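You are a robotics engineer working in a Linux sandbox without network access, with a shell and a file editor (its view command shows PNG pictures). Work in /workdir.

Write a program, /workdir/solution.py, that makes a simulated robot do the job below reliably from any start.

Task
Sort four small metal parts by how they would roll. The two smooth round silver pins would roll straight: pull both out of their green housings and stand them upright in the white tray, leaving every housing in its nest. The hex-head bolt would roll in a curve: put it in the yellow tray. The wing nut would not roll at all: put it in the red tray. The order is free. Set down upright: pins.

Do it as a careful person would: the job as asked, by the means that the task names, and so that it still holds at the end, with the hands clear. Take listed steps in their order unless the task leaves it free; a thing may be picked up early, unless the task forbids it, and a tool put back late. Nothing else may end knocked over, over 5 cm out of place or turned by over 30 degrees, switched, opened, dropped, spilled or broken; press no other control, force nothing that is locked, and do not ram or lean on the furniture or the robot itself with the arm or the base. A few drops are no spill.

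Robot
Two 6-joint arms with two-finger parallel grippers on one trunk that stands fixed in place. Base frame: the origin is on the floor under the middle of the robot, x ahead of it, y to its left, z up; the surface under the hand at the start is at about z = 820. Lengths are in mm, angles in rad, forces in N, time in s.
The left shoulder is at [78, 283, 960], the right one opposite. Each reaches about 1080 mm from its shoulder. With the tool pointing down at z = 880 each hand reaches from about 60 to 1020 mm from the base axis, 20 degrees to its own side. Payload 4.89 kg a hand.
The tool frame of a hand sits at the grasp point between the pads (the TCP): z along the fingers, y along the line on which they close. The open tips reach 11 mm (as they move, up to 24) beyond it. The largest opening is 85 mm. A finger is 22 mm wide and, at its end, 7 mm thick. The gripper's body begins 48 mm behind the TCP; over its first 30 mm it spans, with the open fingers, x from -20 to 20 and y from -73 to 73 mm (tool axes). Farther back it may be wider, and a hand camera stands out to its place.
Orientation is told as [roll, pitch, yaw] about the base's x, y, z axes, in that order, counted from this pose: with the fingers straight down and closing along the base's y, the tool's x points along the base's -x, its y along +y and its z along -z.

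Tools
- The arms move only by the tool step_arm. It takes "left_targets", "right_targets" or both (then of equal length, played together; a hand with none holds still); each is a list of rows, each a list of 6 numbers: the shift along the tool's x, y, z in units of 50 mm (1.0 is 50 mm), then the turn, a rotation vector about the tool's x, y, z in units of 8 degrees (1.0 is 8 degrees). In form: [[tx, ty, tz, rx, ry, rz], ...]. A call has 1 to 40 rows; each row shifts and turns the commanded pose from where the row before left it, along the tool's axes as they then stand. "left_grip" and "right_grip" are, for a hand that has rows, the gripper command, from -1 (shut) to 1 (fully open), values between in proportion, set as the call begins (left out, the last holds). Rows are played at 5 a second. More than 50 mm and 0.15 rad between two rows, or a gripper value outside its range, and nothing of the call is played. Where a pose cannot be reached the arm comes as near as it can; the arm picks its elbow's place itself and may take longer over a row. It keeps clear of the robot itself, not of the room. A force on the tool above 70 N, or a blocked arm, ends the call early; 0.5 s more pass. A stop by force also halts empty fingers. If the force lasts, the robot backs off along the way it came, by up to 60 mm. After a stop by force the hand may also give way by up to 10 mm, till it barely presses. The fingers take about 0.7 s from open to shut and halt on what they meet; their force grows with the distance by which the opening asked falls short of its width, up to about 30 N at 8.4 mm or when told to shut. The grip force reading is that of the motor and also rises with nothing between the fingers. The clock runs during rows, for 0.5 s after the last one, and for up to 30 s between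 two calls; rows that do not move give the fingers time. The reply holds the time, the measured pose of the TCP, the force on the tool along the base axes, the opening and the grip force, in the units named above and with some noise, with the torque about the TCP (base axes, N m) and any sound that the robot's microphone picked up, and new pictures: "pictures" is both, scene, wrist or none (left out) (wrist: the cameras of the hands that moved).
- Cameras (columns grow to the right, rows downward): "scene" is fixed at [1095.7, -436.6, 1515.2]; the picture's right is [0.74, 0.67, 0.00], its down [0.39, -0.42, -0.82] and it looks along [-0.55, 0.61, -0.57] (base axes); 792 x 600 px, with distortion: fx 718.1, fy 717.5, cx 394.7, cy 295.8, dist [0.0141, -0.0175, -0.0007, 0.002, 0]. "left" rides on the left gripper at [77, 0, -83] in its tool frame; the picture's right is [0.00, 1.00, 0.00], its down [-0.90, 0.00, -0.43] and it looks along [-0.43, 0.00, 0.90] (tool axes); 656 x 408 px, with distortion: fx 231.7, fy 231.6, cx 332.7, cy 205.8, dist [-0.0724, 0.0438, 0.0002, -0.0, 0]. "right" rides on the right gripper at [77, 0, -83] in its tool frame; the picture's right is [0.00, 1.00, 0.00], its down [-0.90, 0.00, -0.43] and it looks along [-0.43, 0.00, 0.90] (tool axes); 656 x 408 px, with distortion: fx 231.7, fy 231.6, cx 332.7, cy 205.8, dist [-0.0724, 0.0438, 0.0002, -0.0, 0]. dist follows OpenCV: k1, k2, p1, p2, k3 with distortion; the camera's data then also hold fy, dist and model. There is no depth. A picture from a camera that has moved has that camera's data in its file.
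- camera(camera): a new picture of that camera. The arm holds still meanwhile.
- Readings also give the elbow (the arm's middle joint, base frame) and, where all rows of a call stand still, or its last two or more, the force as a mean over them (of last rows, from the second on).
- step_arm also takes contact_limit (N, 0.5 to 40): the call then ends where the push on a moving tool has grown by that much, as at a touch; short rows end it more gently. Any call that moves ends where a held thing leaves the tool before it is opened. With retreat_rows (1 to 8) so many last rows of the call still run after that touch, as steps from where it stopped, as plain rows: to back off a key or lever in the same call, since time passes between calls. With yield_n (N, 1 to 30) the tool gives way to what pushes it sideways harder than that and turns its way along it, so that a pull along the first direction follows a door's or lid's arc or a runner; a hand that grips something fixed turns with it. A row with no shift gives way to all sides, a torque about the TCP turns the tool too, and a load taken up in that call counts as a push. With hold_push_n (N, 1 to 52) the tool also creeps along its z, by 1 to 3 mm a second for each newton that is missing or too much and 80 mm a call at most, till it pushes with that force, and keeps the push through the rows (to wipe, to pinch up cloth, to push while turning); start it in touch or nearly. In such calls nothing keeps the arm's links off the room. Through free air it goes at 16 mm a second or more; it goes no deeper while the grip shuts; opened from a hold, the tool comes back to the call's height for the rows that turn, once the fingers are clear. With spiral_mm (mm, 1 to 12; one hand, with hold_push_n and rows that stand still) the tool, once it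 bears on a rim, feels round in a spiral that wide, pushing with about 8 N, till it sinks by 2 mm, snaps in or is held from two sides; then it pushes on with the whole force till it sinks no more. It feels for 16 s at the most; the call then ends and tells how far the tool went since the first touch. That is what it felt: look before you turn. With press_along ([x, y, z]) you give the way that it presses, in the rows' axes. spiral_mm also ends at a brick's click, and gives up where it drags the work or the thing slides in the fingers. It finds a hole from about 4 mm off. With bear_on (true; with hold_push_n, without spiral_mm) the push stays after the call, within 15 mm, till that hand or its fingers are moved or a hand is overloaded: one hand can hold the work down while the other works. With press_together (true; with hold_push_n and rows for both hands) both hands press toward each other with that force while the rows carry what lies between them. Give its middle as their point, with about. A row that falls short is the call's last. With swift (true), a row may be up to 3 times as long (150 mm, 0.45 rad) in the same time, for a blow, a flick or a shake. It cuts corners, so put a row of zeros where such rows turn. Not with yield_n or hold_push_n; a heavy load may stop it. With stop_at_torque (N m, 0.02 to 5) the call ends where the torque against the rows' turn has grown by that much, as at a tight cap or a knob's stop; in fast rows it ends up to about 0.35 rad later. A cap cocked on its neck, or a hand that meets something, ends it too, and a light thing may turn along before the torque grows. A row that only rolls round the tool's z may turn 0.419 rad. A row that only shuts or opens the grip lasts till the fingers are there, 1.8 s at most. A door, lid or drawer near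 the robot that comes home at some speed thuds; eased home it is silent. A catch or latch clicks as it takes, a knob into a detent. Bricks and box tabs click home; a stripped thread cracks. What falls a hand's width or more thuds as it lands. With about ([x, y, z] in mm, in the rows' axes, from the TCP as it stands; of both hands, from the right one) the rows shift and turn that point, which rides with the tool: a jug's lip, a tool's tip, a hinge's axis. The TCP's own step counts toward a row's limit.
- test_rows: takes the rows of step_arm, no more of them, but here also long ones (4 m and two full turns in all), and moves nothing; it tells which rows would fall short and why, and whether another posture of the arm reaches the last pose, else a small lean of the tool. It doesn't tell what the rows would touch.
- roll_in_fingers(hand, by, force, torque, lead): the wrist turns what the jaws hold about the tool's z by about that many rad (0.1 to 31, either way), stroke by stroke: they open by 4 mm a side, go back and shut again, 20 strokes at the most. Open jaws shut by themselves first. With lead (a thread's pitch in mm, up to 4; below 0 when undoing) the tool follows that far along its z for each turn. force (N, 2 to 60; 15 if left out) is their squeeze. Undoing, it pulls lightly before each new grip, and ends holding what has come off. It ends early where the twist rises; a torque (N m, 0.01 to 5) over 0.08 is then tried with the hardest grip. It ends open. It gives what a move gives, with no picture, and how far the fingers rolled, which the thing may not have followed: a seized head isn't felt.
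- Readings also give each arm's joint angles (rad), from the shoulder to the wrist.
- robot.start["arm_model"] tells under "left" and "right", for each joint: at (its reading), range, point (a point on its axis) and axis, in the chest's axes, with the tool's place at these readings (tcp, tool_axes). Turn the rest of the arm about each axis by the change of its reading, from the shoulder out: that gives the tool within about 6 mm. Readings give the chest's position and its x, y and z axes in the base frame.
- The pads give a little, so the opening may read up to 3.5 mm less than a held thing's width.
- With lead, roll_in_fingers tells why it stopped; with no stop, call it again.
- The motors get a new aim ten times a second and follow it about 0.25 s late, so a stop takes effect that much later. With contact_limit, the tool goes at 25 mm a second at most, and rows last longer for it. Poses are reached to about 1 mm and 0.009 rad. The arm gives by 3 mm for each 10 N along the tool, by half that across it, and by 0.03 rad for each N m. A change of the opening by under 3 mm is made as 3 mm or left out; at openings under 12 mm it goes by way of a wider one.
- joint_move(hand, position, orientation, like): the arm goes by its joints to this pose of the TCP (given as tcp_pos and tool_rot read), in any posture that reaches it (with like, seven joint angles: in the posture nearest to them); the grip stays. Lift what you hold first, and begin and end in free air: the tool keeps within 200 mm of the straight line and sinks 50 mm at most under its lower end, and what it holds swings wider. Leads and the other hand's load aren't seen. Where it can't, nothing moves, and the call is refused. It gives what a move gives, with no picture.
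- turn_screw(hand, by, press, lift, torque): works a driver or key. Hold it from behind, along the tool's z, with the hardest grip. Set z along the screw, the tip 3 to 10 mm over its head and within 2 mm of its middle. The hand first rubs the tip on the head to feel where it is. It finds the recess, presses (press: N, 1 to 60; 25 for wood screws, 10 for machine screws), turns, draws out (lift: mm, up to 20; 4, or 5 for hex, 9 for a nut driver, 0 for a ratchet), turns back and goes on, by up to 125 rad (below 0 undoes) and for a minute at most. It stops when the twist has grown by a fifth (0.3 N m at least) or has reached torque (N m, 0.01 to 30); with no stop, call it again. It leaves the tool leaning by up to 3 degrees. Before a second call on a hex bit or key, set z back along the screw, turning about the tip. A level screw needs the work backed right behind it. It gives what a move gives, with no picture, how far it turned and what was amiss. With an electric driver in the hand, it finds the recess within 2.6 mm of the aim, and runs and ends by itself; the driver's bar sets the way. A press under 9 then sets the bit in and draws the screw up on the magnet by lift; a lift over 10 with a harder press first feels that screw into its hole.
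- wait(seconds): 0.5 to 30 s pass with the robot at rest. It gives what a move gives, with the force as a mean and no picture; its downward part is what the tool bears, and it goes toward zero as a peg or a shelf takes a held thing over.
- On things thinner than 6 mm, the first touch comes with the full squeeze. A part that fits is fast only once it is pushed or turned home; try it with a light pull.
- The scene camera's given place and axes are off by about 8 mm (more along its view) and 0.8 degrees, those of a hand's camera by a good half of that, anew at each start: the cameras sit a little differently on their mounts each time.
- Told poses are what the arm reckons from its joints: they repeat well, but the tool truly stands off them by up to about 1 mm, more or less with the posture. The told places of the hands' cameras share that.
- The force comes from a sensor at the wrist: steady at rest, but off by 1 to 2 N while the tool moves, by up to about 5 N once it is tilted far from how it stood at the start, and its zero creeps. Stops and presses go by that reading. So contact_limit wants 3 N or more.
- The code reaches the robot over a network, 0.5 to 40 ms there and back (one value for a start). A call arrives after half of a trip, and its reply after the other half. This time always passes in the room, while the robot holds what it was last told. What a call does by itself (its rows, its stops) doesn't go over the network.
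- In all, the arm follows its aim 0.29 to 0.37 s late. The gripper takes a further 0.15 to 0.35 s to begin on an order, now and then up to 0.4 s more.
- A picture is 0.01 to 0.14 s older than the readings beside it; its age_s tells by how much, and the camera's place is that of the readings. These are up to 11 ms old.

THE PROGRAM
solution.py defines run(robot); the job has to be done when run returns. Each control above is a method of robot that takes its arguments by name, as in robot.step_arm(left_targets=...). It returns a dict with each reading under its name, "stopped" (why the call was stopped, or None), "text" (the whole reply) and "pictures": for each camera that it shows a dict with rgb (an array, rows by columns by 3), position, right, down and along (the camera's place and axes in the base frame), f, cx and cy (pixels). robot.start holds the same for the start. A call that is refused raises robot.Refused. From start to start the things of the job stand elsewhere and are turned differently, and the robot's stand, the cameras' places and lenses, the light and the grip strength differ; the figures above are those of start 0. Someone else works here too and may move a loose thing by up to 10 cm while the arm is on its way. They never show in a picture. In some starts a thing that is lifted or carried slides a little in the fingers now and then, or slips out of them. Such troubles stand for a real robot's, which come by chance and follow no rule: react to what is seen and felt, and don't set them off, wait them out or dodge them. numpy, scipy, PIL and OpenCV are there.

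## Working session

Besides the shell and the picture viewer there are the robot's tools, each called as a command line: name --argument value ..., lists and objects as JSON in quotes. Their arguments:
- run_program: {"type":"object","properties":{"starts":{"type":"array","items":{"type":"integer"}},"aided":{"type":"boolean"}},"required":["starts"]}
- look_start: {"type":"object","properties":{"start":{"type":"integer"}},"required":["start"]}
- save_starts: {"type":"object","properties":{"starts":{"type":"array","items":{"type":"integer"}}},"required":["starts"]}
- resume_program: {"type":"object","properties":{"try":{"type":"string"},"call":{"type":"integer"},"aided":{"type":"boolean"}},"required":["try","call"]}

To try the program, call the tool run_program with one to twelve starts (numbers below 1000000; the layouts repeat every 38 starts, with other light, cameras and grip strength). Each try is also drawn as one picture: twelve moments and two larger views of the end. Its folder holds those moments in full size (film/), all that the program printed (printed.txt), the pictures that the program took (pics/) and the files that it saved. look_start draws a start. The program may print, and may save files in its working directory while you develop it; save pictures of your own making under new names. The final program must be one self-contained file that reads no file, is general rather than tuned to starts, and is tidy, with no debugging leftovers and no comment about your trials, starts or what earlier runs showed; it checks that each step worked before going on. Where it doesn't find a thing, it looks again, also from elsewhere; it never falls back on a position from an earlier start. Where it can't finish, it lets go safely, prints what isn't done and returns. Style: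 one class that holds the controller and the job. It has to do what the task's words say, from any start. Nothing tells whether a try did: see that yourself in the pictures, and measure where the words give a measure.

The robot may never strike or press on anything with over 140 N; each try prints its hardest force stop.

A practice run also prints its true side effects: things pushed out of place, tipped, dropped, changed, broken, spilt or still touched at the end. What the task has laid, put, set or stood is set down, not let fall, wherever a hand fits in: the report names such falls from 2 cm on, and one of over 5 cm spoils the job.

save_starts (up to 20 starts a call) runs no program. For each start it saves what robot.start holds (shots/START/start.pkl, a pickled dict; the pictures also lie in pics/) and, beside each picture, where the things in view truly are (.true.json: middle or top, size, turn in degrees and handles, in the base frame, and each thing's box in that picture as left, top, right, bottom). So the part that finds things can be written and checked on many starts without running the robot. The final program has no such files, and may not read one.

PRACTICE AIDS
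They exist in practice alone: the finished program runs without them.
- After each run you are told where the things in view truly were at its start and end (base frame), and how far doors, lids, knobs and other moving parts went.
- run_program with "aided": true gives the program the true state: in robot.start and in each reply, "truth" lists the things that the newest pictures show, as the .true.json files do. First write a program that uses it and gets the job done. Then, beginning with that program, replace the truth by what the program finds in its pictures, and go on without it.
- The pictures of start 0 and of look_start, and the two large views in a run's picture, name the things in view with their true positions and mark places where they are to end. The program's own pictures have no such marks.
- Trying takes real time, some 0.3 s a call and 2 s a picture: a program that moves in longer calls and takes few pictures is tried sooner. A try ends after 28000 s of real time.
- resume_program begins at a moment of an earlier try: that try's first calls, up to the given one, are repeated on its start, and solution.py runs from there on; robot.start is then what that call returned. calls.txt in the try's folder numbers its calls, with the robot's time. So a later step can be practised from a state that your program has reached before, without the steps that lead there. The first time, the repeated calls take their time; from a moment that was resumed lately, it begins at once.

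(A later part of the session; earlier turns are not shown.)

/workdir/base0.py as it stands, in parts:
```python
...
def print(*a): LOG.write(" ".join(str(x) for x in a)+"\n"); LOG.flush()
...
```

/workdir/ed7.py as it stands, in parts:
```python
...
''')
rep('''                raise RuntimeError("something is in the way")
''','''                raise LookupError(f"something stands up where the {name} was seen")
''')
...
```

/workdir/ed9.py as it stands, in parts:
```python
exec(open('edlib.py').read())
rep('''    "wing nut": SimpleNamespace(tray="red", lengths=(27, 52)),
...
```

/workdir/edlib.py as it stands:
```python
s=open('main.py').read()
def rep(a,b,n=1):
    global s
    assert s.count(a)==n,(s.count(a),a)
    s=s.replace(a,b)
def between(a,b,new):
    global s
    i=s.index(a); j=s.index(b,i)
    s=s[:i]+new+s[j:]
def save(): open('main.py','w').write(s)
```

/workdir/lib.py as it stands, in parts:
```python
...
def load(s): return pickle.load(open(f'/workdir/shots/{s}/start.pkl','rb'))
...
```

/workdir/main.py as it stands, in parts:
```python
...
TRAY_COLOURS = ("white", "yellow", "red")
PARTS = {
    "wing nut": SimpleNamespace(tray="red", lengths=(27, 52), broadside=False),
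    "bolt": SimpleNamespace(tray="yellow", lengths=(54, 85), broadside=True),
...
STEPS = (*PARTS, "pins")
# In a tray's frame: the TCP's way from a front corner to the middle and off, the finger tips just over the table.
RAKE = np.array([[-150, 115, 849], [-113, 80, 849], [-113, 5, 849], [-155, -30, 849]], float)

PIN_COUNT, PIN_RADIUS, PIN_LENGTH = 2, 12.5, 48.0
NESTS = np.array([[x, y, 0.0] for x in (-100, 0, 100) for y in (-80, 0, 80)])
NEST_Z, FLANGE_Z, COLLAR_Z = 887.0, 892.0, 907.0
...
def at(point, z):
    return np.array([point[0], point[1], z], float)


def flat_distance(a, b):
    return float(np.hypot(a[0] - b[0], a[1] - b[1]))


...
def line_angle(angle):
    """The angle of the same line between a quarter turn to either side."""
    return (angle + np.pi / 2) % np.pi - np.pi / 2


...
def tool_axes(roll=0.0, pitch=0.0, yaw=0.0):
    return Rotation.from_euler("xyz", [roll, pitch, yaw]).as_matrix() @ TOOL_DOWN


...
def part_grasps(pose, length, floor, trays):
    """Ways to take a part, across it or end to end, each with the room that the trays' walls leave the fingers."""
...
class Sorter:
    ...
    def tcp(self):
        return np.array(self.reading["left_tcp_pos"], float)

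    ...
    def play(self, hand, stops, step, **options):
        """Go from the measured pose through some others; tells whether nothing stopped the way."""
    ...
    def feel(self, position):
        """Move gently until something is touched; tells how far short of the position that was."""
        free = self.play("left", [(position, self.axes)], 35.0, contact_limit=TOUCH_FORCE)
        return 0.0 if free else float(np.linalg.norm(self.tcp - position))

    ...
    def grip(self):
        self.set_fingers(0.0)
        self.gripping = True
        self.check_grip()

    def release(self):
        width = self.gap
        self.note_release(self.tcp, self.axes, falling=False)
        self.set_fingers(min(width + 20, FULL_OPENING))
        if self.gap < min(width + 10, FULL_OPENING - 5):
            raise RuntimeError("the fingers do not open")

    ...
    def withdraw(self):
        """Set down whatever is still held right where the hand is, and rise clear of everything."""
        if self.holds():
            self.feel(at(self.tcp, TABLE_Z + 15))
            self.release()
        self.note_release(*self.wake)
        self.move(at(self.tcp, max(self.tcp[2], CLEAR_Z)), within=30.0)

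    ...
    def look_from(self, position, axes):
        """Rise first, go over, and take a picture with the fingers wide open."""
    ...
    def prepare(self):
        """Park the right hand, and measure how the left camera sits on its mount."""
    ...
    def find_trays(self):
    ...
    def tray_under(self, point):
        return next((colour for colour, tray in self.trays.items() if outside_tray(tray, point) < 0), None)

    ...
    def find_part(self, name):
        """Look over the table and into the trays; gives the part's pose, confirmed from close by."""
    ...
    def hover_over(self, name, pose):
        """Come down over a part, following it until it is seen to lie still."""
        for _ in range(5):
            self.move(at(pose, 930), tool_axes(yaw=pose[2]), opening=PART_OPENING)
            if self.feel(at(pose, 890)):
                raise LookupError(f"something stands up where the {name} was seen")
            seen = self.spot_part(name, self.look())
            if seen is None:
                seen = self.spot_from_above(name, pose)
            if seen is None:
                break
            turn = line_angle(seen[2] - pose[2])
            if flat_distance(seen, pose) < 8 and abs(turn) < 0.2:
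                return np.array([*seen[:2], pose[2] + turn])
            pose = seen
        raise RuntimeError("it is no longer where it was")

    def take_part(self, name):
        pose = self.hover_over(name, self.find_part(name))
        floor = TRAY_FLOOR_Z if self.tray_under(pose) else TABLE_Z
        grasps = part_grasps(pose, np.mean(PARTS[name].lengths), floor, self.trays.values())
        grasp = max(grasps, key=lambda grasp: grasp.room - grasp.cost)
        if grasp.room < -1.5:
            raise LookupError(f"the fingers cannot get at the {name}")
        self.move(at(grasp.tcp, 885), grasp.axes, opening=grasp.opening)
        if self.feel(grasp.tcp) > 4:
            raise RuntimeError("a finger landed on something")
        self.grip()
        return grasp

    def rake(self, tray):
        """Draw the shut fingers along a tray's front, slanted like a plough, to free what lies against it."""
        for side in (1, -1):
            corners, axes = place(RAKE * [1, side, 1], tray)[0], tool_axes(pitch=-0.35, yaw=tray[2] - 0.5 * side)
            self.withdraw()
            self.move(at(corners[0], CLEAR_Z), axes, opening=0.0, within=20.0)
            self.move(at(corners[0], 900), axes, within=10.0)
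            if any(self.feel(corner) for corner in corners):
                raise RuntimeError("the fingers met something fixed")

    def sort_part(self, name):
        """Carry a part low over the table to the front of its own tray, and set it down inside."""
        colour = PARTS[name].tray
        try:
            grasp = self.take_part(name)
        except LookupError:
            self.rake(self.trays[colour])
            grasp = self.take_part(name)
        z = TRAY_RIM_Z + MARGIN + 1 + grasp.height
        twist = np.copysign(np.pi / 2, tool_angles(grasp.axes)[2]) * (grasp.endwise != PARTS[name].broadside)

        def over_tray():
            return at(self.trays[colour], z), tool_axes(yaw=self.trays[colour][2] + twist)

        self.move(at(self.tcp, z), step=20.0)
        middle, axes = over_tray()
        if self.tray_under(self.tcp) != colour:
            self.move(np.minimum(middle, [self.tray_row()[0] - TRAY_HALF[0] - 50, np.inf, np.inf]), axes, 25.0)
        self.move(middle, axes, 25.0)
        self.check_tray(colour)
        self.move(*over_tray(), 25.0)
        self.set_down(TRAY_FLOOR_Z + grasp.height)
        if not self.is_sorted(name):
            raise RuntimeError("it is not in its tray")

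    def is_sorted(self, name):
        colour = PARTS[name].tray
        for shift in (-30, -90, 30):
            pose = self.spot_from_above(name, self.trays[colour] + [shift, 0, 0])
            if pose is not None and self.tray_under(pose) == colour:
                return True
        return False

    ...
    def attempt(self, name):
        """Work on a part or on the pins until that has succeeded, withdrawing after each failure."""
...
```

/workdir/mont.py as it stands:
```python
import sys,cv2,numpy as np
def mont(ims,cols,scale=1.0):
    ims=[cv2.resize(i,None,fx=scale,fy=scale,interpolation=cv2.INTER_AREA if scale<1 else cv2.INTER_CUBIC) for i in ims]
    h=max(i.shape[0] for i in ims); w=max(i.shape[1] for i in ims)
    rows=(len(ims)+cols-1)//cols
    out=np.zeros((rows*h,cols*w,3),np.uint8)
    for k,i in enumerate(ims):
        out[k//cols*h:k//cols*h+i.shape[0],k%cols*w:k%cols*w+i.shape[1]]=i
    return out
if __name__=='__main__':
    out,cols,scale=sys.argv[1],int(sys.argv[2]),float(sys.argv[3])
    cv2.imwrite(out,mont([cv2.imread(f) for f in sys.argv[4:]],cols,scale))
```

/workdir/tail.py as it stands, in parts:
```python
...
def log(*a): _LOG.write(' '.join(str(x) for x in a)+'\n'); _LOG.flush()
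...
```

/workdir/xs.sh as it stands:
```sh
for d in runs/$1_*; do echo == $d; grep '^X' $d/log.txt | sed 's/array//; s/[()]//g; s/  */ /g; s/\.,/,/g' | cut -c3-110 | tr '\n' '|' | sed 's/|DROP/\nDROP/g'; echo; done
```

```bash
cd /workdir && bash xs.sh 030
```

```text
== runs/030_start2111
DROP False -116 [[-79, 1, 845.], 3]|END 284s [[-79, 1, 845.], 3] tray [32.5 -1.6 -0.2]
DROP True -114 [[-120, 18, 829.], 72]|END 292s [[-120, 18, 829.], 72] tray [-0.5 -1.2 -0.6]|reset the fingers are empty|END 294s [[-119, 19, 829.], 72] tray [ 0. 0.3 -0.2]|reset the fingers are empty|RAKED|END 343s [[-104, 46, 828.], 75] tray [0. 0.2 0.2]|reset the fingers are empty
DROP True -108 [[-74, 13, 830.], -76]|END 290s [[-74, 13, 830.], -76] tray [ 1.5 -0.7 -0.4]|reset the fingers are empty|END 351s [[-76, 13, 830.], -76] tray [ 0. 0.3 -0. ]|reset the fingers are empty|END 328s [[-76, 15, 830.], -76] tray [ 0. 0.3 -0.4]|reset the fingers are empty|END 311s [[-76, 15, 830.], -76] tray [ 0.5 0.6 -0.2]|reset the fingers are empty|END 305s [[-76, 15, 830.], -76] tray [ 0.5 -0.4 -1.1]|reset the fingers are empty|END 307s [[-76, 14, 830.], -76] tray [ 1. -0.7 -0.8]|reset the fingers are empty|
== runs/030_start2112
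DROP False -125 [[-108, -8, 848.], -22]|RAKED|END 152s [[ -2, -2, 830.], -4] tray [ 0.5 -0. -0.2]
DROP True -124 [[-118, -12, 826.], -64]|END 70s [[ -2, -10, 830.], 87] tray [ 0.5 -0.1 0.2]
DROP True -124 [[-16, 18, 831.], -73]|END 80s [[ 0, 6, 831.], 86] tray [ 0. -0.2 -0.4]
DROP False -113 [[-118, -16, 848.], -78]|RAKED|END 156s [[ -6, -2, 829.], 1] tray [-0.5 -0.1 -0. ]
DROP True -103 [[-78, 4, 831.], -83]|RAKED|END 243s [[-78, 5, 831.], -83] tray [-1. -0.1 -0.2]|reset the fingers are empty|RAKED|END 340s [[-76, 4, 831.], -83] tray [ 0.5 -0.4 -0.2]|reset the fingers are empty|END 226s [[-76, 5, 831.], -83] tray [-0.5 -0.2 0.4]|reset the fingers are empty|END 233s [[-76, 5, 831.], -83] tray [-0.5 -0.2 0. ]|reset the fingers are empty|END 246s [[-75, 5, 831.], -83] tray [ 0.5 -0. 0. ]|reset the fingers are empty|END 293s [[-76, 6, 831.], -83] tray [ 0. -0.4 0.2]|reset the fingers are empty|
== runs/030_start2113
RAKED|END 137s [[-98, 29, 845.], -29] tray [14. -0.7 0.8]|reset the fingers are empty|RAKED|RAKED|END 249s [[-110, 27, 845.], -29] tray [ 1. 0.3 -0.4]|reset the fingers are empty|END 318s [[-110, 28, 846.], -32] tray [ 0. -0.3 -0.9]|reset the fingers are empty|END 288s [[-110, 31, 846.], -38] tray [-0.5 0.9 -0.2]|reset the fingers are empty|END 270s [[-104, 32, 846.], -60] tray [ 1. -0.9 -0.6]|END 102s [[ -1, -0, 832.], -86] tray [-0.5 0.1 -0. ]
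DROP False -114 [[-28, 4, 832.], -22]|END 60s [[ 2, -0, 832.], 3] tray [ 9. 0.5 -0.9]
DROP True -115 [[-122, -8, 827.], 63]|END 91s [[ -2, 8, 831.], 86] tray [-1. 0.7 -1.1]
DROP True -117 [[-156, 29, 826.], 48]|END 71s [[ 1, -0, 830.], 87] tray [ 0. -0.1 -0.2]
DROP False -120 [[-38, -30, 831.], 41]|END 68s [[ 4, -4, 831.], -4] tray [ 0.5 -3.4 1.7]|reset the fingers are empty|
== runs/030_start2114
DROP False -120 [[-126, -4, 848.], 35]|RAKED|END 129s [[ -2, -3, 830.], -3] tray [ 0. -1.5 -0.2]
DROP True -109 [[-170, -21, 829.], 62]|END 68s [[ 4, -1, 833.], -89] tray [3.5 0.4 0.9]
DROP True -106 [[-28, -22, 831.], 35]|END 78s [[ -2, -9, 831.], 87] tray [-1. 0.6 0.4]
DROP False -119 [[-65, -10, 852.], -5]|RAKED|RAKED|END 256s [[-65, -10, 852.], -5] tray [-1.5 0. -0.2]|RAKED|END 114s [[-199, -1, 848.], -51] tray [0. 0. 0.]|RAKED|END 118s [[-201, 0, 848.], -34] tray [0. 0. 0.]|RAKED|END 116s [[-200, -2, 848.], 49] tray [0. 0. 0.]|RAKED|END 108s [[-200, -1, 848.], -53] tray [0. 0. 0.]|RAKED|END 109s [[-200, -2, 848.], -12] tray [0. 0. 0.]|RAKED|END 118s [[-201, 1, 848.], -20] tray [0. 0. 0.]|
```

```bash
cd /workdir && cat > ed10.py <<'E'
exec(open('edlib.py').read())
between('''# In a tray's frame: the TCP's way''','''
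PIN_COUNT, PIN_RADIUS''','')
between('''    def rake(self, tray):''','''    def sort_part(self, name):''','')
rep('''                raise LookupError(f"something stands up where the {name} was seen")
''','''                raise RuntimeError("something is in the way")
''')
rep('''    def take_part(self, name):
        pose = self.hover_over(name, self.find_part(name))
''','''    def take_part(self, name, pose):
        pose = self.hover_over(name, pose)
''')
rep('''        colour = PARTS[name].tray
        try:
            grasp = self.take_part(name)
        except LookupError:
            self.rake(self.trays[colour])
            grasp = self.take_part(name)
''','''        colour, pose = PARTS[name].tray, self.find_part(name)
        if self.tray_under(pose) == colour:
            return
        grasp = self.take_part(name, pose)
''')
rep('''PARTS = {
''','''# The bolt crosses its tray's wall broadside: end first, it would be left propped there if it slipped.
PARTS = {
''')
save()
E
python3 ed10.py; sed -n '/def spot_part/,/pins$/p' main.py | sed -n 1,110p
cat > job_wall.py <<'E'
def JOB(d):
    rng=np.random.default_rng(int(d.tcp[0]*10)+2); d.prepare(); d.find_trays()
    mv=d.move; st={'on':False}; dead=set()
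    def show():
        d.look_from(at(T,1000)-[40,0,0],tool_axes()); return [((np.array(t['centre'])-at(T,0)).round(),round(np.degrees(line_angle(np.radians(t['yaw']))))) for t in d.truth if t['name']==name]
    def move(p,*a,**k):
        if st['on'] and d.gripping and flat_distance(p,T)<3 and flat_distance(d.tcp,T)>120:
            st['on']=False; x=rng.uniform(-135,-100); mv(at(T,p[2])+[x,0,0]); d.gripping=False
            d.play('left',[(d.tcp+[60,0,0],d.axes)],25.0,left_grip=2*(d.gap+7)/85-1); d.withdraw()
            log('X DROP',name,round(x),show()); raise RuntimeError('.')
        return mv(p,*a,**k)
    d.move=move
    for name in ['wing nut']*5+['bolt']*6:
        if name in dead: continue
        d.withdraw(); d.find_trays(); T=d.trays[PARTS[name].tray]; st['on']=True; t0=d.reading['time_s']
        d.attempt(name); d.withdraw(); ok=d.is_sorted(name); r=show()
        log('X END %.0fs'%(d.reading['time_s']-t0),r,ok,'tray',(d.trays[PARTS[name].tray]-T)*[1,1,57])
        if not r or abs(r[0][0][0])>90: dead.add(name); continue
        c,yaw=r[0]; c=c+at(T,0); yaw=np.radians(yaw)
        try:
            g=max(part_grasps(np.array([*c[:2],yaw]),np.mean(PARTS[name].lengths),824,d.trays.values()),key=lambda g:g.room-g.cost)
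            if g.room<-1.5: dead.add(name); continue
            mv(at(g.tcp,900),g.axes,opening=g.opening); d.feel(g.tcp); d.grip(); mv(at(d.tcp,905))
            mv(at(T,905)-[200,0,0],tool_axes(yaw=rng.uniform(-1.4,1.4))); d.feel(at(d.tcp,835)); d.release()
        except RuntimeError as e: log('X reset',e)
E
cat main.py tail.py job_wall.py > solution.py
```

```text
    def spot_part(self, name, view, half=160):
        """The part's flat pose if the view shows it in a tray or on the open table before them."""
        shortest, longest = PARTS[name].lengths
        front = self.tray_row()[0] - TRAY_HALF[0]
        poses = [pose for pose, length in find_islands(view, self.trays.values(), half)
                 if shortest < length < longest and (pose[0] < front or self.tray_under(pose))]
        return min(poses, key=lambda pose: flat_distance(pose, view.tcp), default=None)

    def spot_from_above(self, name, pose):
        """Look for a part with the camera right over a place, so that no tray's wall hides it."""
        return self.spot_part(name, self.look_from(at(pose, 950) + [60, 0, 0], tool_axes()))

    # ------------------------------------------------------------ bolt and wing nut

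    def find_part(self, name):
        """Look over the table and into the trays; gives the part's pose, confirmed from close by."""
        places = [(470, 50, 1080), (430, 270, 1000), (430, -170, 1000), (430, 50, 1000)]
        places += [(tray[0] + 50, tray[1], 1000) for tray in self.trays.values()]
        places += [(330, y, 950) for y in (-250, -50, 150, 350)]
        for position in places:
            view = self.look_from(np.array(position, float), tool_axes(pitch=0.26 * (position[0] < 500)))
            pose = self.spot_part(name, view, (300, 450))
            if pose is not None:
                pose = self.spot_from_above(name, pose)
            if pose is not None:
                return pose
        raise LookupError(f"the {name} was not found")

    def hover_over(self, name, pose):
        """Come down over a part, following it until it is seen to lie still."""
        for _ in range(5):
            self.move(at(pose, 930), tool_axes(yaw=pose[2]), opening=PART_OPENING)
            if self.feel(at(pose, 890)):
                raise RuntimeError("something is in the way")
            seen = self.spot_part(name, self.look())
            if seen is None:
                seen = self.spot_from_above(name, pose)
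            if seen is None:
                break
            turn = line_angle(seen[2] - pose[2])
            if flat_distance(seen, pose) < 8 and abs(turn) < 0.2:
                return np.array([*seen[:2], pose[2] + turn])
            pose = seen
        raise RuntimeError("it is no longer where it was")

    def take_part(self, name, pose):
        pose = self.hover_over(name, pose)
        floor = TRAY_FLOOR_Z if self.tray_under(pose) else TABLE_Z
        grasps = part_grasps(pose, np.mean(PARTS[name].lengths), floor, self.trays.values())
        grasp = max(grasps, key=lambda grasp: grasp.room - grasp.cost)
        if grasp.room < -1.5:
            raise LookupError(f"the fingers cannot get at the {name}")
        self.move(at(grasp.tcp, 885), grasp.axes, opening=grasp.opening)
        if self.feel(grasp.tcp) > 4:
            raise RuntimeError("a finger landed on something")
        self.grip()
        return grasp

    def sort_part(self, name):
        """Carry a part low over the table to the front of its own tray, and set it down inside."""
        colour, pose = PARTS[name].tray, self.find_part(name)
        if self.tray_under(pose) == colour:
            return
        grasp = self.take_part(name, pose)
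        z = TRAY_RIM_Z + MARGIN + 1 + grasp.height
        twist = np.copysign(np.pi / 2, tool_angles(grasp.axes)[2]) * (grasp.endwise != PARTS[name].broadside)

        def over_tray():
            return at(self.trays[colour], z), tool_axes(yaw=self.trays[colour][2] + twist)

        self.move(at(self.tcp, z), step=20.0)
        middle, axes = over_tray()
        if self.tray_under(self.tcp) != colour:
            self.move(np.minimum(middle, [self.tray_row()[0] - TRAY_HALF[0] - 50, np.inf, np.inf]), axes, 25.0)
        self.move(middle, axes, 25.0)
        self.check_tray(colour)
        self.move(*over_tray(), 25.0)
        self.set_down(TRAY_FLOOR_Z + grasp.height)
        if not self.is_sorted(name):
            raise RuntimeError("it is not in its tray")

    def is_sorted(self, name):
        colour = PARTS[name].tray
        for shift in (-30, -90, 30):
            pose = self.spot_from_above(name, self.trays[colour] + [shift, 0, 0])
            if pose is not None and self.tray_under(pose) == colour:
                return True
        return False

    # ------------------------------------------------------------ pins
```

run_program --starts '[2115,2116,2117,2118]' --aided true

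```text
start 2115: the program ran to its end; ended at 900 s after 542 calls; force stops 0; side effects: none; picture: runs/031_start2115/film.png
truly, at the start (base frame, mm): short aluminium pin middle [871.0, 179.0, 911.0], turned -90.0 degrees; pass tray top [590.0, 55.0, 822.0], turned -90.0 degrees; short aluminium pin middle [972.0, 179.0, 911.0], turned -90.0 degrees; bolt middle [251.0, 66.0, 829.0], turned 117.0 degrees; hold tray middle [590.0, 195.0, 837.0], turned -90.0 degrees; wing nut middle [376.0, 25.0, 830.0], turned 141.0 degrees; reject tray middle [590.0, -85.0, 837.0], turned -90.0 degrees; inspect button middle [555.0, 312.0, 880.0], slid to -0.0 (shut 0.0, open 4.0); recipe dial middle [555.0, 367.0, 880.0], turned to -45.0 degrees (shut -45.0, open 45.0); beacon switch middle [555.0, 422.0, 880.0], turned to 90.0 degrees (shut 0.0, open 90.0); laptop power plug middle [540.0, -347.0, 865.0], turned 90.0 degrees; camera switch middle [555.0, 475.0, 880.0], turned to 90.0 degrees (shut 0.0, open 90.0); pin block middle [585.0, -225.0, 832.0], turned 0.0 degrees; bearing housing middle [772.0, -248.0, 898.0], turned -90.0 degrees; bearing housing middle [772.0, -168.0, 898.0], turned -90.0 degrees; bearing housing middle [772.0, -86.0, 898.0], turned -91.0 degrees
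truly, at the end (base frame, mm): short aluminium pin middle [871.0, 179.0, 911.0], turned -90.0 degrees; pass tray top [590.0, 52.0, 822.0], turned -88.0 degrees; short aluminium pin middle [972.0, 179.0, 911.0], turned -90.0 degrees; bolt middle [390.0, 181.0, 825.0], turned 27.0 degrees; hold tray middle [592.0, 182.0, 837.0], turned -87.0 degrees; wing nut middle [394.0, -80.0, 825.0], turned 142.0 degrees; reject tray middle [592.0, -84.0, 837.0], turned -91.0 degrees; inspect button middle [555.0, 312.0, 880.0], slid to -0.0 (shut 0.0, open 4.0); pass tray middle [590.0, 52.0, 837.0], turned -88.0 degrees; recipe dial middle [555.0, 367.0, 880.0], turned to -45.0 degrees (shut -45.0, open 45.0); beacon switch middle [555.0, 422.0, 880.0], turned to 90.0 degrees (shut 0.0, open 90.0); camera switch middle [555.0, 475.0, 880.0], turned to 90.0 degrees (shut 0.0, open 90.0); camera data plug middle [540.0, -433.0, 877.0], turned 90.0 degrees; bearing housing middle [772.0, 179.0, 897.0], turned -91.0 degrees; laptop power plug middle [540.0, -347.0, 865.0], turned 90.0 degrees; bearing housing middle [772.0, 98.0, 897.0], turned -90.0 degrees
truly, parts that move: inspect button slides from 0 (shut) to 4 (open) mm: -0 at the start, -0 to -0 on the way, -0 at the end; recipe dial turns from -45 (shut) to 45 (open) degrees: -45 at the start, -45 to -45 on the way, -45 at the end; beacon switch turns from 0 (shut) to 90 (open) degrees: 90 at the start, 90 to 90 on the way, 90 at the end; camera switch turns from 0 (shut) to 90 (open) degrees: 90 at the start, 90 to 90 on the way, 90 at the end
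wing nut: .
wing nut: the fingers are empty
wing nut: .
wing nut: .
wing nut: .
bolt: .
bolt: .
bolt: .
bolt: the fingers are empty
bolt: .

start 2116: the program ran to its end; ended at 901 s after 569 calls; force stops 0; side effects: none; picture: runs/031_start2116/film.png
truly, at the start (base frame, mm): short aluminium pin middle [871.0, 79.0, 911.0], turned -90.0 degrees; pass tray top [590.0, -45.0, 822.0], turned -90.0 degrees; short aluminium pin middle [972.0, 79.0, 911.0], turned -90.0 degrees; bolt middle [343.0, -115.0, 829.0], turned -87.0 degrees; hold tray middle [590.0, 95.0, 837.0], turned -90.0 degrees; wing nut middle [414.0, -83.0, 830.0], turned -31.0 degrees; reject tray middle [590.0, -185.0, 837.0], turned -90.0 degrees; bearing housing middle [772.0, -268.0, 898.0], turned -90.0 degrees; pin block middle [585.0, -325.0, 832.0], turned 0.0 degrees; bearing housing middle [772.0, -186.0, 898.0], turned -91.0 degrees; bearing housing middle [772.0, -348.0, 898.0], turned -90.0 degrees; laptop power plug middle [540.0, -447.0, 865.0], turned 90.0 degrees; recipe dial middle [555.0, 267.0, 880.0], turned to -45.0 degrees (shut -45.0, open 45.0); inspect button middle [555.0, 212.0, 880.0], slid to -0.0 (shut 0.0, open 4.0); beacon switch middle [555.0, 322.0, 880.0], turned to 90.0 degrees (shut 0.0, open 90.0); bearing housing middle [772.0, -81.0, 897.0], turned -90.0 degrees
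truly, at the end (base frame, mm): short aluminium pin middle [871.0, 79.0, 911.0], turned -90.0 degrees; pass tray top [590.0, -45.0, 822.0], turned -90.0 degrees; short aluminium pin middle [972.0, 79.0, 911.0], turned -90.0 degrees; bolt middle [401.0, 94.0, 826.0], turned -52.0 degrees; hold tray middle [599.0, 94.0, 837.0], turned -90.0 degrees; wing nut middle [391.0, -181.0, 830.0], turned 15.0 degrees; reject tray middle [594.0, -181.0, 837.0], turned -92.0 degrees; inspect button middle [555.0, 212.0, 880.0], slid to -0.0 (shut 0.0, open 4.0); recipe dial middle [555.0, 267.0, 880.0], turned to -45.0 degrees (shut -45.0, open 45.0); pass tray middle [590.0, -45.0, 837.0], turned -90.0 degrees; beacon switch middle [555.0, 322.0, 880.0], turned to 90.0 degrees (shut 0.0, open 90.0); camera switch middle [555.0, 375.0, 880.0], turned to 90.0 degrees (shut 0.0, open 90.0); bearing housing middle [772.0, 79.0, 897.0], turned -91.0 degrees; laptop power plug middle [540.0, -447.0, 865.0], turned 90.0 degrees; camera data plug middle [540.0, -533.0, 877.0], turned 90.0 degrees; bearing housing middle [772.0, -2.0, 897.0], turned -90.0 degrees
truly, parts that move: recipe dial turns from -45 (shut) to 45 (open) degrees: -45 at the start, -45 to -45 on the way, -45 at the end; inspect button slides from 0 (shut) to 4 (open) mm: -0 at the start, -0 to -0 on the way, -0 at the end; beacon switch turns from 0 (shut) to 90 (open) degrees: 90 at the start, 90 to 90 on the way, 90 at the end; camera switch turns from 0 (shut) to 90 (open) degrees: 90 at the start, 90 to 90 on the way, 90 at the end
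wing nut: .
wing nut: .
wing nut: .
wing nut: .
wing nut: .
bolt: .
bolt: .
bolt: .
bolt: .
bolt: .
bolt: .

start 2117: the program ran to its end; ended at 561 s after 359 calls; force stops 0; side effects: none; picture: runs/031_start2117/film.png
truly, at the start (base frame, mm): short aluminium pin middle [871.0, 129.0, 911.0], turned -90.0 degrees; pass tray top [590.0, 5.0, 822.0], turned -90.0 degrees; short aluminium pin middle [972.0, 129.0, 911.0], turned -90.0 degrees; bolt middle [476.0, 318.0, 829.0], turned -19.0 degrees; hold tray middle [590.0, 145.0, 837.0], turned -90.0 degrees; wing nut middle [455.0, -34.0, 830.0], turned 157.0 degrees; reject tray middle [590.0, -135.0, 837.0], turned -90.0 degrees; inspect button middle [555.0, 262.0, 880.0], slid to -0.0 (shut 0.0, open 4.0); recipe dial middle [555.0, 317.0, 880.0], turned to -45.0 degrees (shut -45.0, open 45.0); pin block middle [585.0, -275.0, 832.0], turned 0.0 degrees; beacon switch middle [555.0, 372.0, 880.0], turned to 90.0 degrees (shut 0.0, open 90.0); bearing housing middle [772.0, -136.0, 898.0], turned -91.0 degrees; bearing housing middle [772.0, -218.0, 898.0], turned -90.0 degrees; laptop power plug middle [540.0, -397.0, 865.0], turned 90.0 degrees; camera switch middle [555.0, 425.0, 880.0], turned to 90.0 degrees (shut 0.0, open 90.0); pass tray middle [590.0, 5.0, 837.0], turned -90.0 degrees
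truly, at the end (base frame, mm): short aluminium pin middle [871.0, 129.0, 911.0], turned -90.0 degrees; pass tray top [590.0, 5.0, 822.0], turned -90.0 degrees; short aluminium pin middle [972.0, 129.0, 911.0], turned -90.0 degrees; bolt middle [477.0, 324.0, 828.0], turned -22.0 degrees; hold tray middle [590.0, 145.0, 837.0], turned -90.0 degrees; wing nut middle [393.0, -135.0, 830.0], turned 74.0 degrees; reject tray middle [594.0, -134.0, 837.0], turned -90.0 degrees; inspect button middle [555.0, 262.0, 880.0], slid to -0.0 (shut 0.0, open 4.0); recipe dial middle [555.0, 317.0, 880.0], turned to -45.0 degrees (shut -45.0, open 45.0); pass tray middle [590.0, 5.0, 837.0], turned -90.0 degrees; bearing housing middle [772.0, 129.0, 897.0], turned -91.0 degrees; beacon switch middle [555.0, 372.0, 880.0], turned to 90.0 degrees (shut 0.0, open 90.0); bearing housing middle [772.0, 49.0, 897.0], turned -90.0 degrees; bearing housing middle [772.0, -31.0, 897.0], turned -90.0 degrees; camera switch middle [555.0, 425.0, 880.0], turned to 90.0 degrees (shut 0.0, open 90.0); bearing housing middle [871.0, 129.0, 897.0], turned -90.0 degrees
truly, parts that move: inspect button slides from 0 (shut) to 4 (open) mm: -0 at the start, -0 to -0 on the way, -0 at the end; recipe dial turns from -45 (shut) to 45 (open) degrees: -45 at the start, -45 to -45 on the way, -45 at the end; beacon switch turns from 0 (shut) to 90 (open) degrees: 90 at the start, 90 to 90 on the way, 90 at the end; camera switch turns from 0 (shut) to 90 (open) degrees: 90 at the start, 90 to 90 on the way, 90 at the end
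wing nut: .
wing nut: .
wing nut: .
wing nut: the fingers are empty
wing nut: .
wing nut: .
bolt: the fingers are empty
the bolt was not found

start 2118: the program ran to its end; ended at 786 s after 465 calls; force stops 0; side effects: none; picture: runs/031_start2118/film.png
truly, at the start (base frame, mm): short aluminium pin middle [871.0, 129.0, 911.0], turned -90.0 degrees; pass tray top [590.0, 5.0, 822.0], turned -90.0 degrees; short aluminium pin middle [972.0, 129.0, 911.0], turned -90.0 degrees; bolt middle [296.0, 186.0, 829.0], turned 171.0 degrees; hold tray middle [590.0, 145.0, 837.0], turned -90.0 degrees; wing nut middle [345.0, -99.0, 830.0], turned 110.0 degrees; reject tray middle [590.0, -135.0, 837.0], turned -90.0 degrees; inspect button middle [555.0, 262.0, 880.0], slid to -0.0 (shut 0.0, open 4.0); recipe dial middle [555.0, 317.0, 880.0], turned to -45.0 degrees (shut -45.0, open 45.0); beacon switch middle [555.0, 372.0, 880.0], turned to 90.0 degrees (shut 0.0, open 90.0); camera switch middle [555.0, 425.0, 880.0], turned to 90.0 degrees (shut 0.0, open 90.0); pin block middle [585.0, -275.0, 832.0], turned 0.0 degrees; laptop power plug middle [540.0, -397.0, 865.0], turned 90.0 degrees; bearing housing middle [772.0, -218.0, 898.0], turned -90.0 degrees; bearing housing middle [772.0, -136.0, 898.0], turned -91.0 degrees; bearing housing middle [772.0, -298.0, 898.0], turned -90.0 degrees
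truly, at the end (base frame, mm): short aluminium pin middle [871.0, 129.0, 911.0], turned -90.0 degrees; pass tray top [590.0, 5.0, 822.0], turned -90.0 degrees; short aluminium pin middle [972.0, 129.0, 911.0], turned -90.0 degrees; bolt middle [405.0, 141.0, 829.0], turned 127.0 degrees; hold tray middle [609.0, 145.0, 837.0], turned -88.0 degrees; wing nut middle [651.0, -94.0, 834.0], turned 174.0 degrees; reject tray middle [593.0, -135.0, 837.0], turned -90.0 degrees; inspect button middle [555.0, 262.0, 880.0], slid to -0.0 (shut 0.0, open 4.0); pass tray middle [590.0, 5.0, 837.0], turned -90.0 degrees; recipe dial middle [555.0, 317.0, 880.0], turned to -45.0 degrees (shut -45.0, open 45.0); beacon switch middle [555.0, 372.0, 880.0], turned to 90.0 degrees (shut 0.0, open 90.0); camera switch middle [555.0, 425.0, 880.0], turned to 90.0 degrees (shut 0.0, open 90.0); bearing housing middle [772.0, 129.0, 897.0], turned -91.0 degrees; camera data plug middle [540.0, -483.0, 877.0], turned 90.0 degrees; laptop power plug middle [540.0, -397.0, 865.0], turned 90.0 degrees; bearing housing middle [772.0, 48.0, 897.0], turned -90.0 degrees
truly, parts that move: inspect button slides from 0 (shut) to 4 (open) mm: -0 at the start, -0 to -0 on the way, -0 at the end; recipe dial turns from -45 (shut) to 45 (open) degrees: -45 at the start, -45 to -45 on the way, -45 at the end; beacon switch turns from 0 (shut) to 90 (open) degrees: 90 at the start, 90 to 90 on the way, 90 at the end; camera switch turns from 0 (shut) to 90 (open) degrees: 90 at the start, 90 to 90 on the way, 90 at the end
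wing nut: .
the wing nut was not found
bolt: .
bolt: .
bolt: the fingers are empty
bolt: the fingers are empty
bolt: .
bolt: .
bolt: .
bolt: the fingers are empty
bolt: the fingers are empty
bolt: .
```

```bash
cd /workdir && cp main_v4.py solution.py; bash xs.sh 031
```

```text
== runs/031_start2115
DROP wing nut -112 [[-117, -22, 825.], 52]|END 87s [[ 4, -5, 829.], -47] True tray [0.5 0.1 0. ]
DROP wing nut -101 [[-25, 14, 834.], -54]|END 91s [[-25, 14, 834.], -54] True tray [-0.5 -0.1 0. ]
DROP wing nut -114 [[-104, 4, 831.], 8]|END 66s [[ 28, -1, 834.], -1] True tray [ 1.5 -0.5 0.2]|reset the fingers are empty|END 26s [[-51, 31, 829.], -35] True tray [0. 0. 0.]
DROP wing nut -121 [[-125, 33, 825.], -62]|END 70s [[ 8, 7, 829.], -1] True tray [ 0. 0.4 -0. ]
DROP bolt -116 [[-135, 44, 827.], 24]|END 74s [[ 2, -1, 831.], 86] True tray [ 0. -0.6 0. ]
DROP bolt -101 [[-64, -24, 829.], 79]|END 60s [[-64, -24, 829.], 79] True tray [-0.5 0. 0.4]
DROP bolt -125 [[-116, 26, 825.], -87]|END 103s [[ 14, -1, 831.], 86] True tray [ 5.5 -1. 0.4]
DROP bolt -101 [[-29, -26, 830.], -58]|END 59s [[-29, -26, 830.], -58] True tray [-0.5 -0.2 0. ]|reset the fingers are empty|END 25s [[-31, -8, 829.], -81] True tray [0. 0. 0.]|reset the fingers are empty|END 16s [[-28, -27, 829.], -65] True tray [0. 0. 0.]|
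== runs/031_start2116
DROP wing nut -135 [[-142, -6, 831.], -1]|END 66s [[ 7, 2, 834.], 4] True tray [0.5 0.3 0. ]
DROP wing nut -103 [[-44, -20, 829.], -2]|END 46s [[-44, -20, 829.], -2] True tray [-0.5 0.2 0.2]
DROP wing nut -124 [[-114, 35, 825.], 71]|END 74s [[ 1, -19, 829.], -1] True tray [ 1. -0.5 0. ]
DROP wing nut -113 [[-56, -22, 829.], 16]|END 59s [[-56, -22, 829.], 16] True tray [ 0. -0.4 -0.2]
DROP wing nut -101 [[-66, 4, 834.], 52]|END 43s [[-66, 4, 834.], 52] True tray [-0.5 -0. 0. ]
DROP bolt -122 [[-106, -18, 829.], 87]|END 72s [[ 8, -0, 833.], 86] True tray [ 1. -0.6 -0.2]
DROP bolt -120 [[-98, -12, 829.], -83]|END 69s [[ 16, 1, 832.], -89] True tray [ 0. 0.6 -0. ]
DROP bolt -106 [[-50, 26, 830.], -72]|END 45s [[-50, 26, 830.], -72] True tray [-1. -0.3 -0. ]
DROP bolt -131 [[-106, -21, 826.], 88]|END 68s [[ 6, 0, 830.], 87] True tray [-0.5 -0.5 0.2]
DROP bolt -104 [[-119, -21, 827.], -65]|END 69s [[ 3, 3, 831.], 86] True tray [ 1.5 -0.2 -0. ]
DROP bolt -125 [[-150, -24, 826.], 82]|END 68s [[ 1, -4, 830.], -86] True tray [-0.5 0.3 0. ]|
== runs/031_start2117
DROP wing nut -116 [[-120, 1, 830.], 6]|END 68s [[ -2, 0, 834.], 0] True tray [0. 0.2 0. ]
DROP wing nut -119 [[-122, -0, 830.], -1]|END 68s [[ -2, -0, 834.], 0] True tray [2. 0.2 0.4]
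DROP wing nut -127 [[-120, 24, 825.], 0]|END 69s [[ 8, 8, 829.], 2] True tray [0. 0.1 0.2]
DROP wing nut -107 [[-37, 6, 834.], 26]|END 79s [[-37, 6, 834.], 26] True tray [0.5 0.5 0. ]
DROP wing nut -104 [[-115, -0, 830.], -5]|END 65s [[ -1, -0, 834.], 0] True tray [ 1. 0.2 -0. ]|END 90s [[-114, 183, 828.], -22] False tray [0.5 0.6 0.2]|
== runs/031_start2118
DROP wing nut -109 [[-104, 2, 831.], 4]|END 71s [[ 18, 3, 834.], 2] True tray [ 1.5 0.7 -0.2]|reset the fingers are empty|END 51s [[ 62, 42, 834.], -6] True tray [0. 0. 0.]
DROP bolt -110 [[-134, -26, 825.], -75]|END 77s [[ 4, 4, 829.], -89] True tray [ 3.5 -1.4 0.2]
DROP bolt -117 [[-124, -12, 826.], -76]|END 73s [[ 10, 3, 830.], -86] True tray [ 7. -0.2 0.2]|reset the fingers are empty
DROP bolt -110 [[-32, -0, 832.], -85]|END 109s [[-32, -0, 832.], -85] True tray [ 6.5 -1.2 1.1]
DROP bolt -101 [[-66, -8, 832.], 77]|END 63s [[-66, -8, 832.], 77] True tray [-1.5 0.2 0.4]
DROP bolt -130 [[-128, -28, 826.], -57]|END 95s [[ 2, 2, 830.], -84] True tray [ 0. -0.3 0. ]
DROP bolt -111 [[-108, 16, 829.], -83]|END 97s [[ 10, 4, 833.], -90] True tray [ 3. 1.4 -0.6]|
```

```bash
cd /workdir && tac runs/031_start2117/log.txt | awk '/X END 65s/{exit} {print}' | tac | sed -E "s/\[\(' pin'.*\('bolt'/('bolt'/; s/, \(' nut.*//" | cut -c1-170 | sed -n 8,75p
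```

```text
t470 move [ 560.   30. 1120.] [0. 0. 0.] err [-0.7 -0.2  1. ] F [0.8, 2.0, -0.1] gap 85.1 0.0 
LOOK 70 JOB/find_trays/look_from ('bolt', [476.0, 318.0, 829.0], -19.0, 0)
    find_tray ('white', array([590.5,   3. ,  -0. ]))
    find_tray ('yellow', array([591., 141.,  -0.]))
    find_tray ('red', array([ 594. , -135.5,    0. ]))
t477 move [ 470.   50. 1080.] [ 0. 15.  0.] err [0.2 0.3 0.5] F [1.4, 0.4, 0.7] gap 85.1 0.0 
LOOK 71 sort_part/find_part/look_from ('bolt', [476.0, 318.0, 829.0], -19.0, 0)
    find_islands [(array([ 391.5, -139.4]), 77, 44)]
t480 move [ 430.  270. 1000.] [ 0. 15.  0.] err [-0.1 -0.3  0.8] F [0.7, 0.4, 1.2] gap 85.1 0.2 
LOOK 72 sort_part/find_part/look_from ('bolt', [476.0, 318.0, 829.0], -19.0, 0)
    find_islands [(array([476.7, 316.4]), -20, 64)]
t482 move [536.7 316.4 950. ] [0. 0. 0.] err [0.8 0.7 0.1] F [0.7, 1.9, 0.5] gap 85.1 0.0 
LOOK 73 find_part/spot_from_above/look_from ('bolt', [476.0, 318.0, 829.0], -19.0, 0)
    find_islands []
t483 move [537.5 317.1 980. ] [ 1.  0. -0.] err [-0.3  0.3 -0.3] F [0.1, 1.8, 0.2] gap 85.1 0.0 
t487 move [ 430. -170. 1000.] [ 0. 15.  0.] err [-0.1 -0.5  1. ] F [1.4, 1.1, 1.2] gap 85.1 0.0 
LOOK 74 sort_part/find_part/look_from ('bolt', [476.0, 318.0, 829.0], -19.0, 0)
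    find_islands [(array([ 393.9, -136.4]), 72, 43)]
t489 move [ 430.   50. 1000.] [ 0. 15.  0.] err [-1.2  0.3 -0.7] F [0.0, 1.3, 0.9] gap 85.1 0.0 
LOOK 75 sort_part/find_part/look_from ('bolt', [476.0, 318.0, 829.0], -19.0, 0)
    find_islands [(array([ 390.9, -139.6]), 82, 44), (array([478.7, 309.7]), -17, 63)]
t492 move [538.7 309.7 950. ] [0. 0. 0.] err [-0.5 -0.4 -0.1] F [0.7, 1.5, 0.4] gap 85.1 0.0 
LOOK 76 find_part/spot_from_above/look_from ('bolt', [476.0, 318.0, 829.0], -19.0, 0)
    find_islands [(array([478.7, 318.1]), -18, 62)]
t494 move [478.7 318.1 930. ] [  0.   0. -18.] err [ 0.8  0.2 -0.4] F [1.3, 1.2, 0.7] gap 40.3 0.1 
t496 feel [478.7 318.1 890. ] [  0.   0. -19.] err [-0.6  0.1  0.6] F [1.3, 1.1, 0.4] gap 40.3 0.0 
LOOK 77 sort_part/take_part/hover_over ('bolt', [476.0, 318.0, 829.0], -19.0, 0)
    find_islands [(array([482.2, 316.2]), -21, 58)]
t497 move [482.2 316.2 885. ] [  0.   0. -21.] err [ 0.5  0.3 -0.4] F [0.4, 1.7, 1.2] gap 40.3 0.2 
t499 feel [482.2 316.2 846. ] [ -0.   0. -21.] err [-0.1  0.3  3.9] F [-0.2, 0.8, 2.7] gap 40.3 0.1 stopped in row 2 (left hand): the force on the tool changed by as much
t502 move [482.1 316.8 888. ] [  0.  -0. -21.] err [-0.4 -0.2 -2.5] F [0.4, 1.9, 0.8] gap 0.0 25.1 stopped in row 2 (left hand): the held thing left the tool; the command
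t503 move [481.7 316.6 980. ] [  0.  -0. -21.] err [-0.6  0.   0.1] F [0.3, 1.0, 0.7] gap 0.0 25.6 
t506 move [ 560.   30. 1120.] [0. 0. 0.] err [ 1.  -0.5 -0.6] F [1.0, 0.7, 0.8] gap 84.7 0.0 
LOOK 78 attempt/find_trays/look_from ('bolt', [477.0, 324.0, 828.0], -22.0, 60)
    find_tray ('white', array([591. ,   2.5,  -0. ]))
    find_tray ('yellow', array([591.5, 141.5,  -0. ]))
    find_tray ('red', array([ 594.5, -135.5,    0. ]))
t513 move [ 470.   50. 1080.] [ 0. 15.  0.] err [0.4 1.1 0. ] F [1.4, 0.7, 0.4] gap 84.7 0.0 
LOOK 79 sort_part/find_part/look_from ('bolt', [477.0, 324.0, 828.0], -22.0, 60)
    find_islands [(array([ 391.5, -139.1]), 77, 43), (array([481.1, 315. ]), -29, 68)]
t516 move [541.1 315.  950. ] [0. 0. 0.] err [-1.2 -1.2 -1. ] F [0.5, 0.8, 0.6] gap 84.7 0.1 
LOOK 80 find_part/spot_from_above/look_from ('bolt', [477.0, 324.0, 828.0], -22.0, 60)
    find_islands []
t517 move [539.9 313.8 980. ] [ 0.  0. -0.] err [0.2 0.  0.5] F [0.8, 1.4, 0.2] gap 84.7 0.1 
t519 move [ 430.  270. 1000.] [ 0. 15.  0.] err [ 0.2  0.4 -0.2] F [0.3, 1.2, 0.2] gap 84.7 0.0 
LOOK 81 sort_part/find_part/look_from ('bolt', [477.0, 324.0, 828.0], -22.0, 60)
    find_islands [(array([477.5, 321.1]), -27, 64)]
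t522 move [537.5 321.1 950. ] [0. 0. 0.] err [-0.4 -0.3 -1. ] F [0.9, 1.4, 0.1] gap 84.7 0.0 
LOOK 82 find_part/spot_from_above/look_from ('bolt', [477.0, 324.0, 828.0], -22.0, 60)
    find_islands []
t523 move [537.1 320.8 980. ] [-0.  1.  0.] err [-0.4  0.2  0. ] F [0.3, 1.9, 0.9] gap 84.7 0.0 
t526 move [ 430. -170. 1000.] [ 0. 15.  0.] err [-1.1  0.1  0.5] F [0.6, 1.3, 0.4] gap 84.7 0.0 
LOOK 83 sort_part/find_part/look_from ('bolt', [477.0, 324.0, 828.0], -22.0, 60)
    find_islands [(array([ 499.2, -413. ]), -86, 72), (array([ 393.9, -135.7]), 72, 42)]
t529 move [ 430.   50. 1000.] [ 0. 15.  0.] err [ 0.1  0.6 -0.9] F [0.7, 1.0, 0.0] gap 84.7 0.0 
LOOK 84 sort_part/find_part/look_from ('bolt', [477.0, 324.0, 828.0], -22.0, 60)
    find_islands [(array([ 390.9, -139.9]), 85, 42), (array([477.1, 315.4]), -26, 66)]
t532 move [537.1 315.4 950. ] [0. 0. 0.] err [-0.8 -0.1 -0.4] F [0.2, 1.3, -0.2] gap 84.7 0.1 
LOOK 85 find_part/spot_from_above/look_from ('bolt', [477.0, 324.0, 828.0], -22.0, 60)
    find_islands []
t533 move [536.3 315.3 980. ] [-0.  0.  0.] err [-0.6 -0.4  0.1] F [0.1, 0.8, 0.0] gap 84.7 0.1 
t536 move [ 641.     2.5 1000. ] [0. 0. 0.] err [ 0.1 -0.2 -1. ] F [0.7, 1.9, 0.3] gap 84.7 0.2 
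LOOK 86 sort_part/find_part/look_from ('bolt', [477.0, 324.0, 828.0], -22.0, 60)
    find_islands []
t538 move [ 641.5  141.5 1000. ] [0. 0. 0.] err [1.4 0.1 0.2] F [0.8, 0.8, 0.9] gap 84.7 0.2 
LOOK 87 sort_part/find_part/look_from ('bolt', [477.0, 324.0, 828.0], -22.0, 60)
    find_islands []
t541 move [ 644.5 -135.5 1000. ] [0. 0. 0.] err [-2.   0.9 -1.6] F [1.0, 1.5, 0.2] gap 84.7 0.2 
```

```bash
cd /workdir && cat > t41.py <<'E'
import pickle,cv2,numpy as np,sys
from mont import mont
V=pickle.load(open(f'runs/{sys.argv[1]}/log.pkl','rb'))
ims=[cv2.imdecode(V[int(i)]['pic']['rgb'],1)[...,::-1].copy() for i in sys.argv[2:]]
cv2.imwrite('m.png',mont(ims,2,1.0))
E
python3 t41.py 031_start2117 72 73 77 80; python3 -c "print(2117%38)"; ls -d runs/*start* | sed 's/.*start//' | awk '$1%38==27' | tr '\n' ' '; python3 - <<'E'
import json,glob
rows=[]
for d in sorted(glob.glob('/workdir/shots/*'),key=lambda s:int(s.split('/')[-1])):
    T={}
    for f in glob.glob(d+'/pics/*.true.json'):
        j=json.load(open(f)); j=j if isinstance(j,list) else j.get('things',j)
        for t in j: T[t['name']]=t
    c=lambda n:T[n].get('centre') if n in T else None
    if c('bolt') and c('pass tray'):
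        p=c('pass tray'); 
        for n in ('bolt','wing nut'):
            if c(n) and c(n)[0]-p[0]>-150: print(d.split('/')[-1],n,round(c(n)[0]-p[0]),round(c(n)[1]-p[1]),T[n]['yaw'])
E
```

```text
27
2117 15 wing nut -140 -93 -179.0
29 bolt -147 247 -84.0
```

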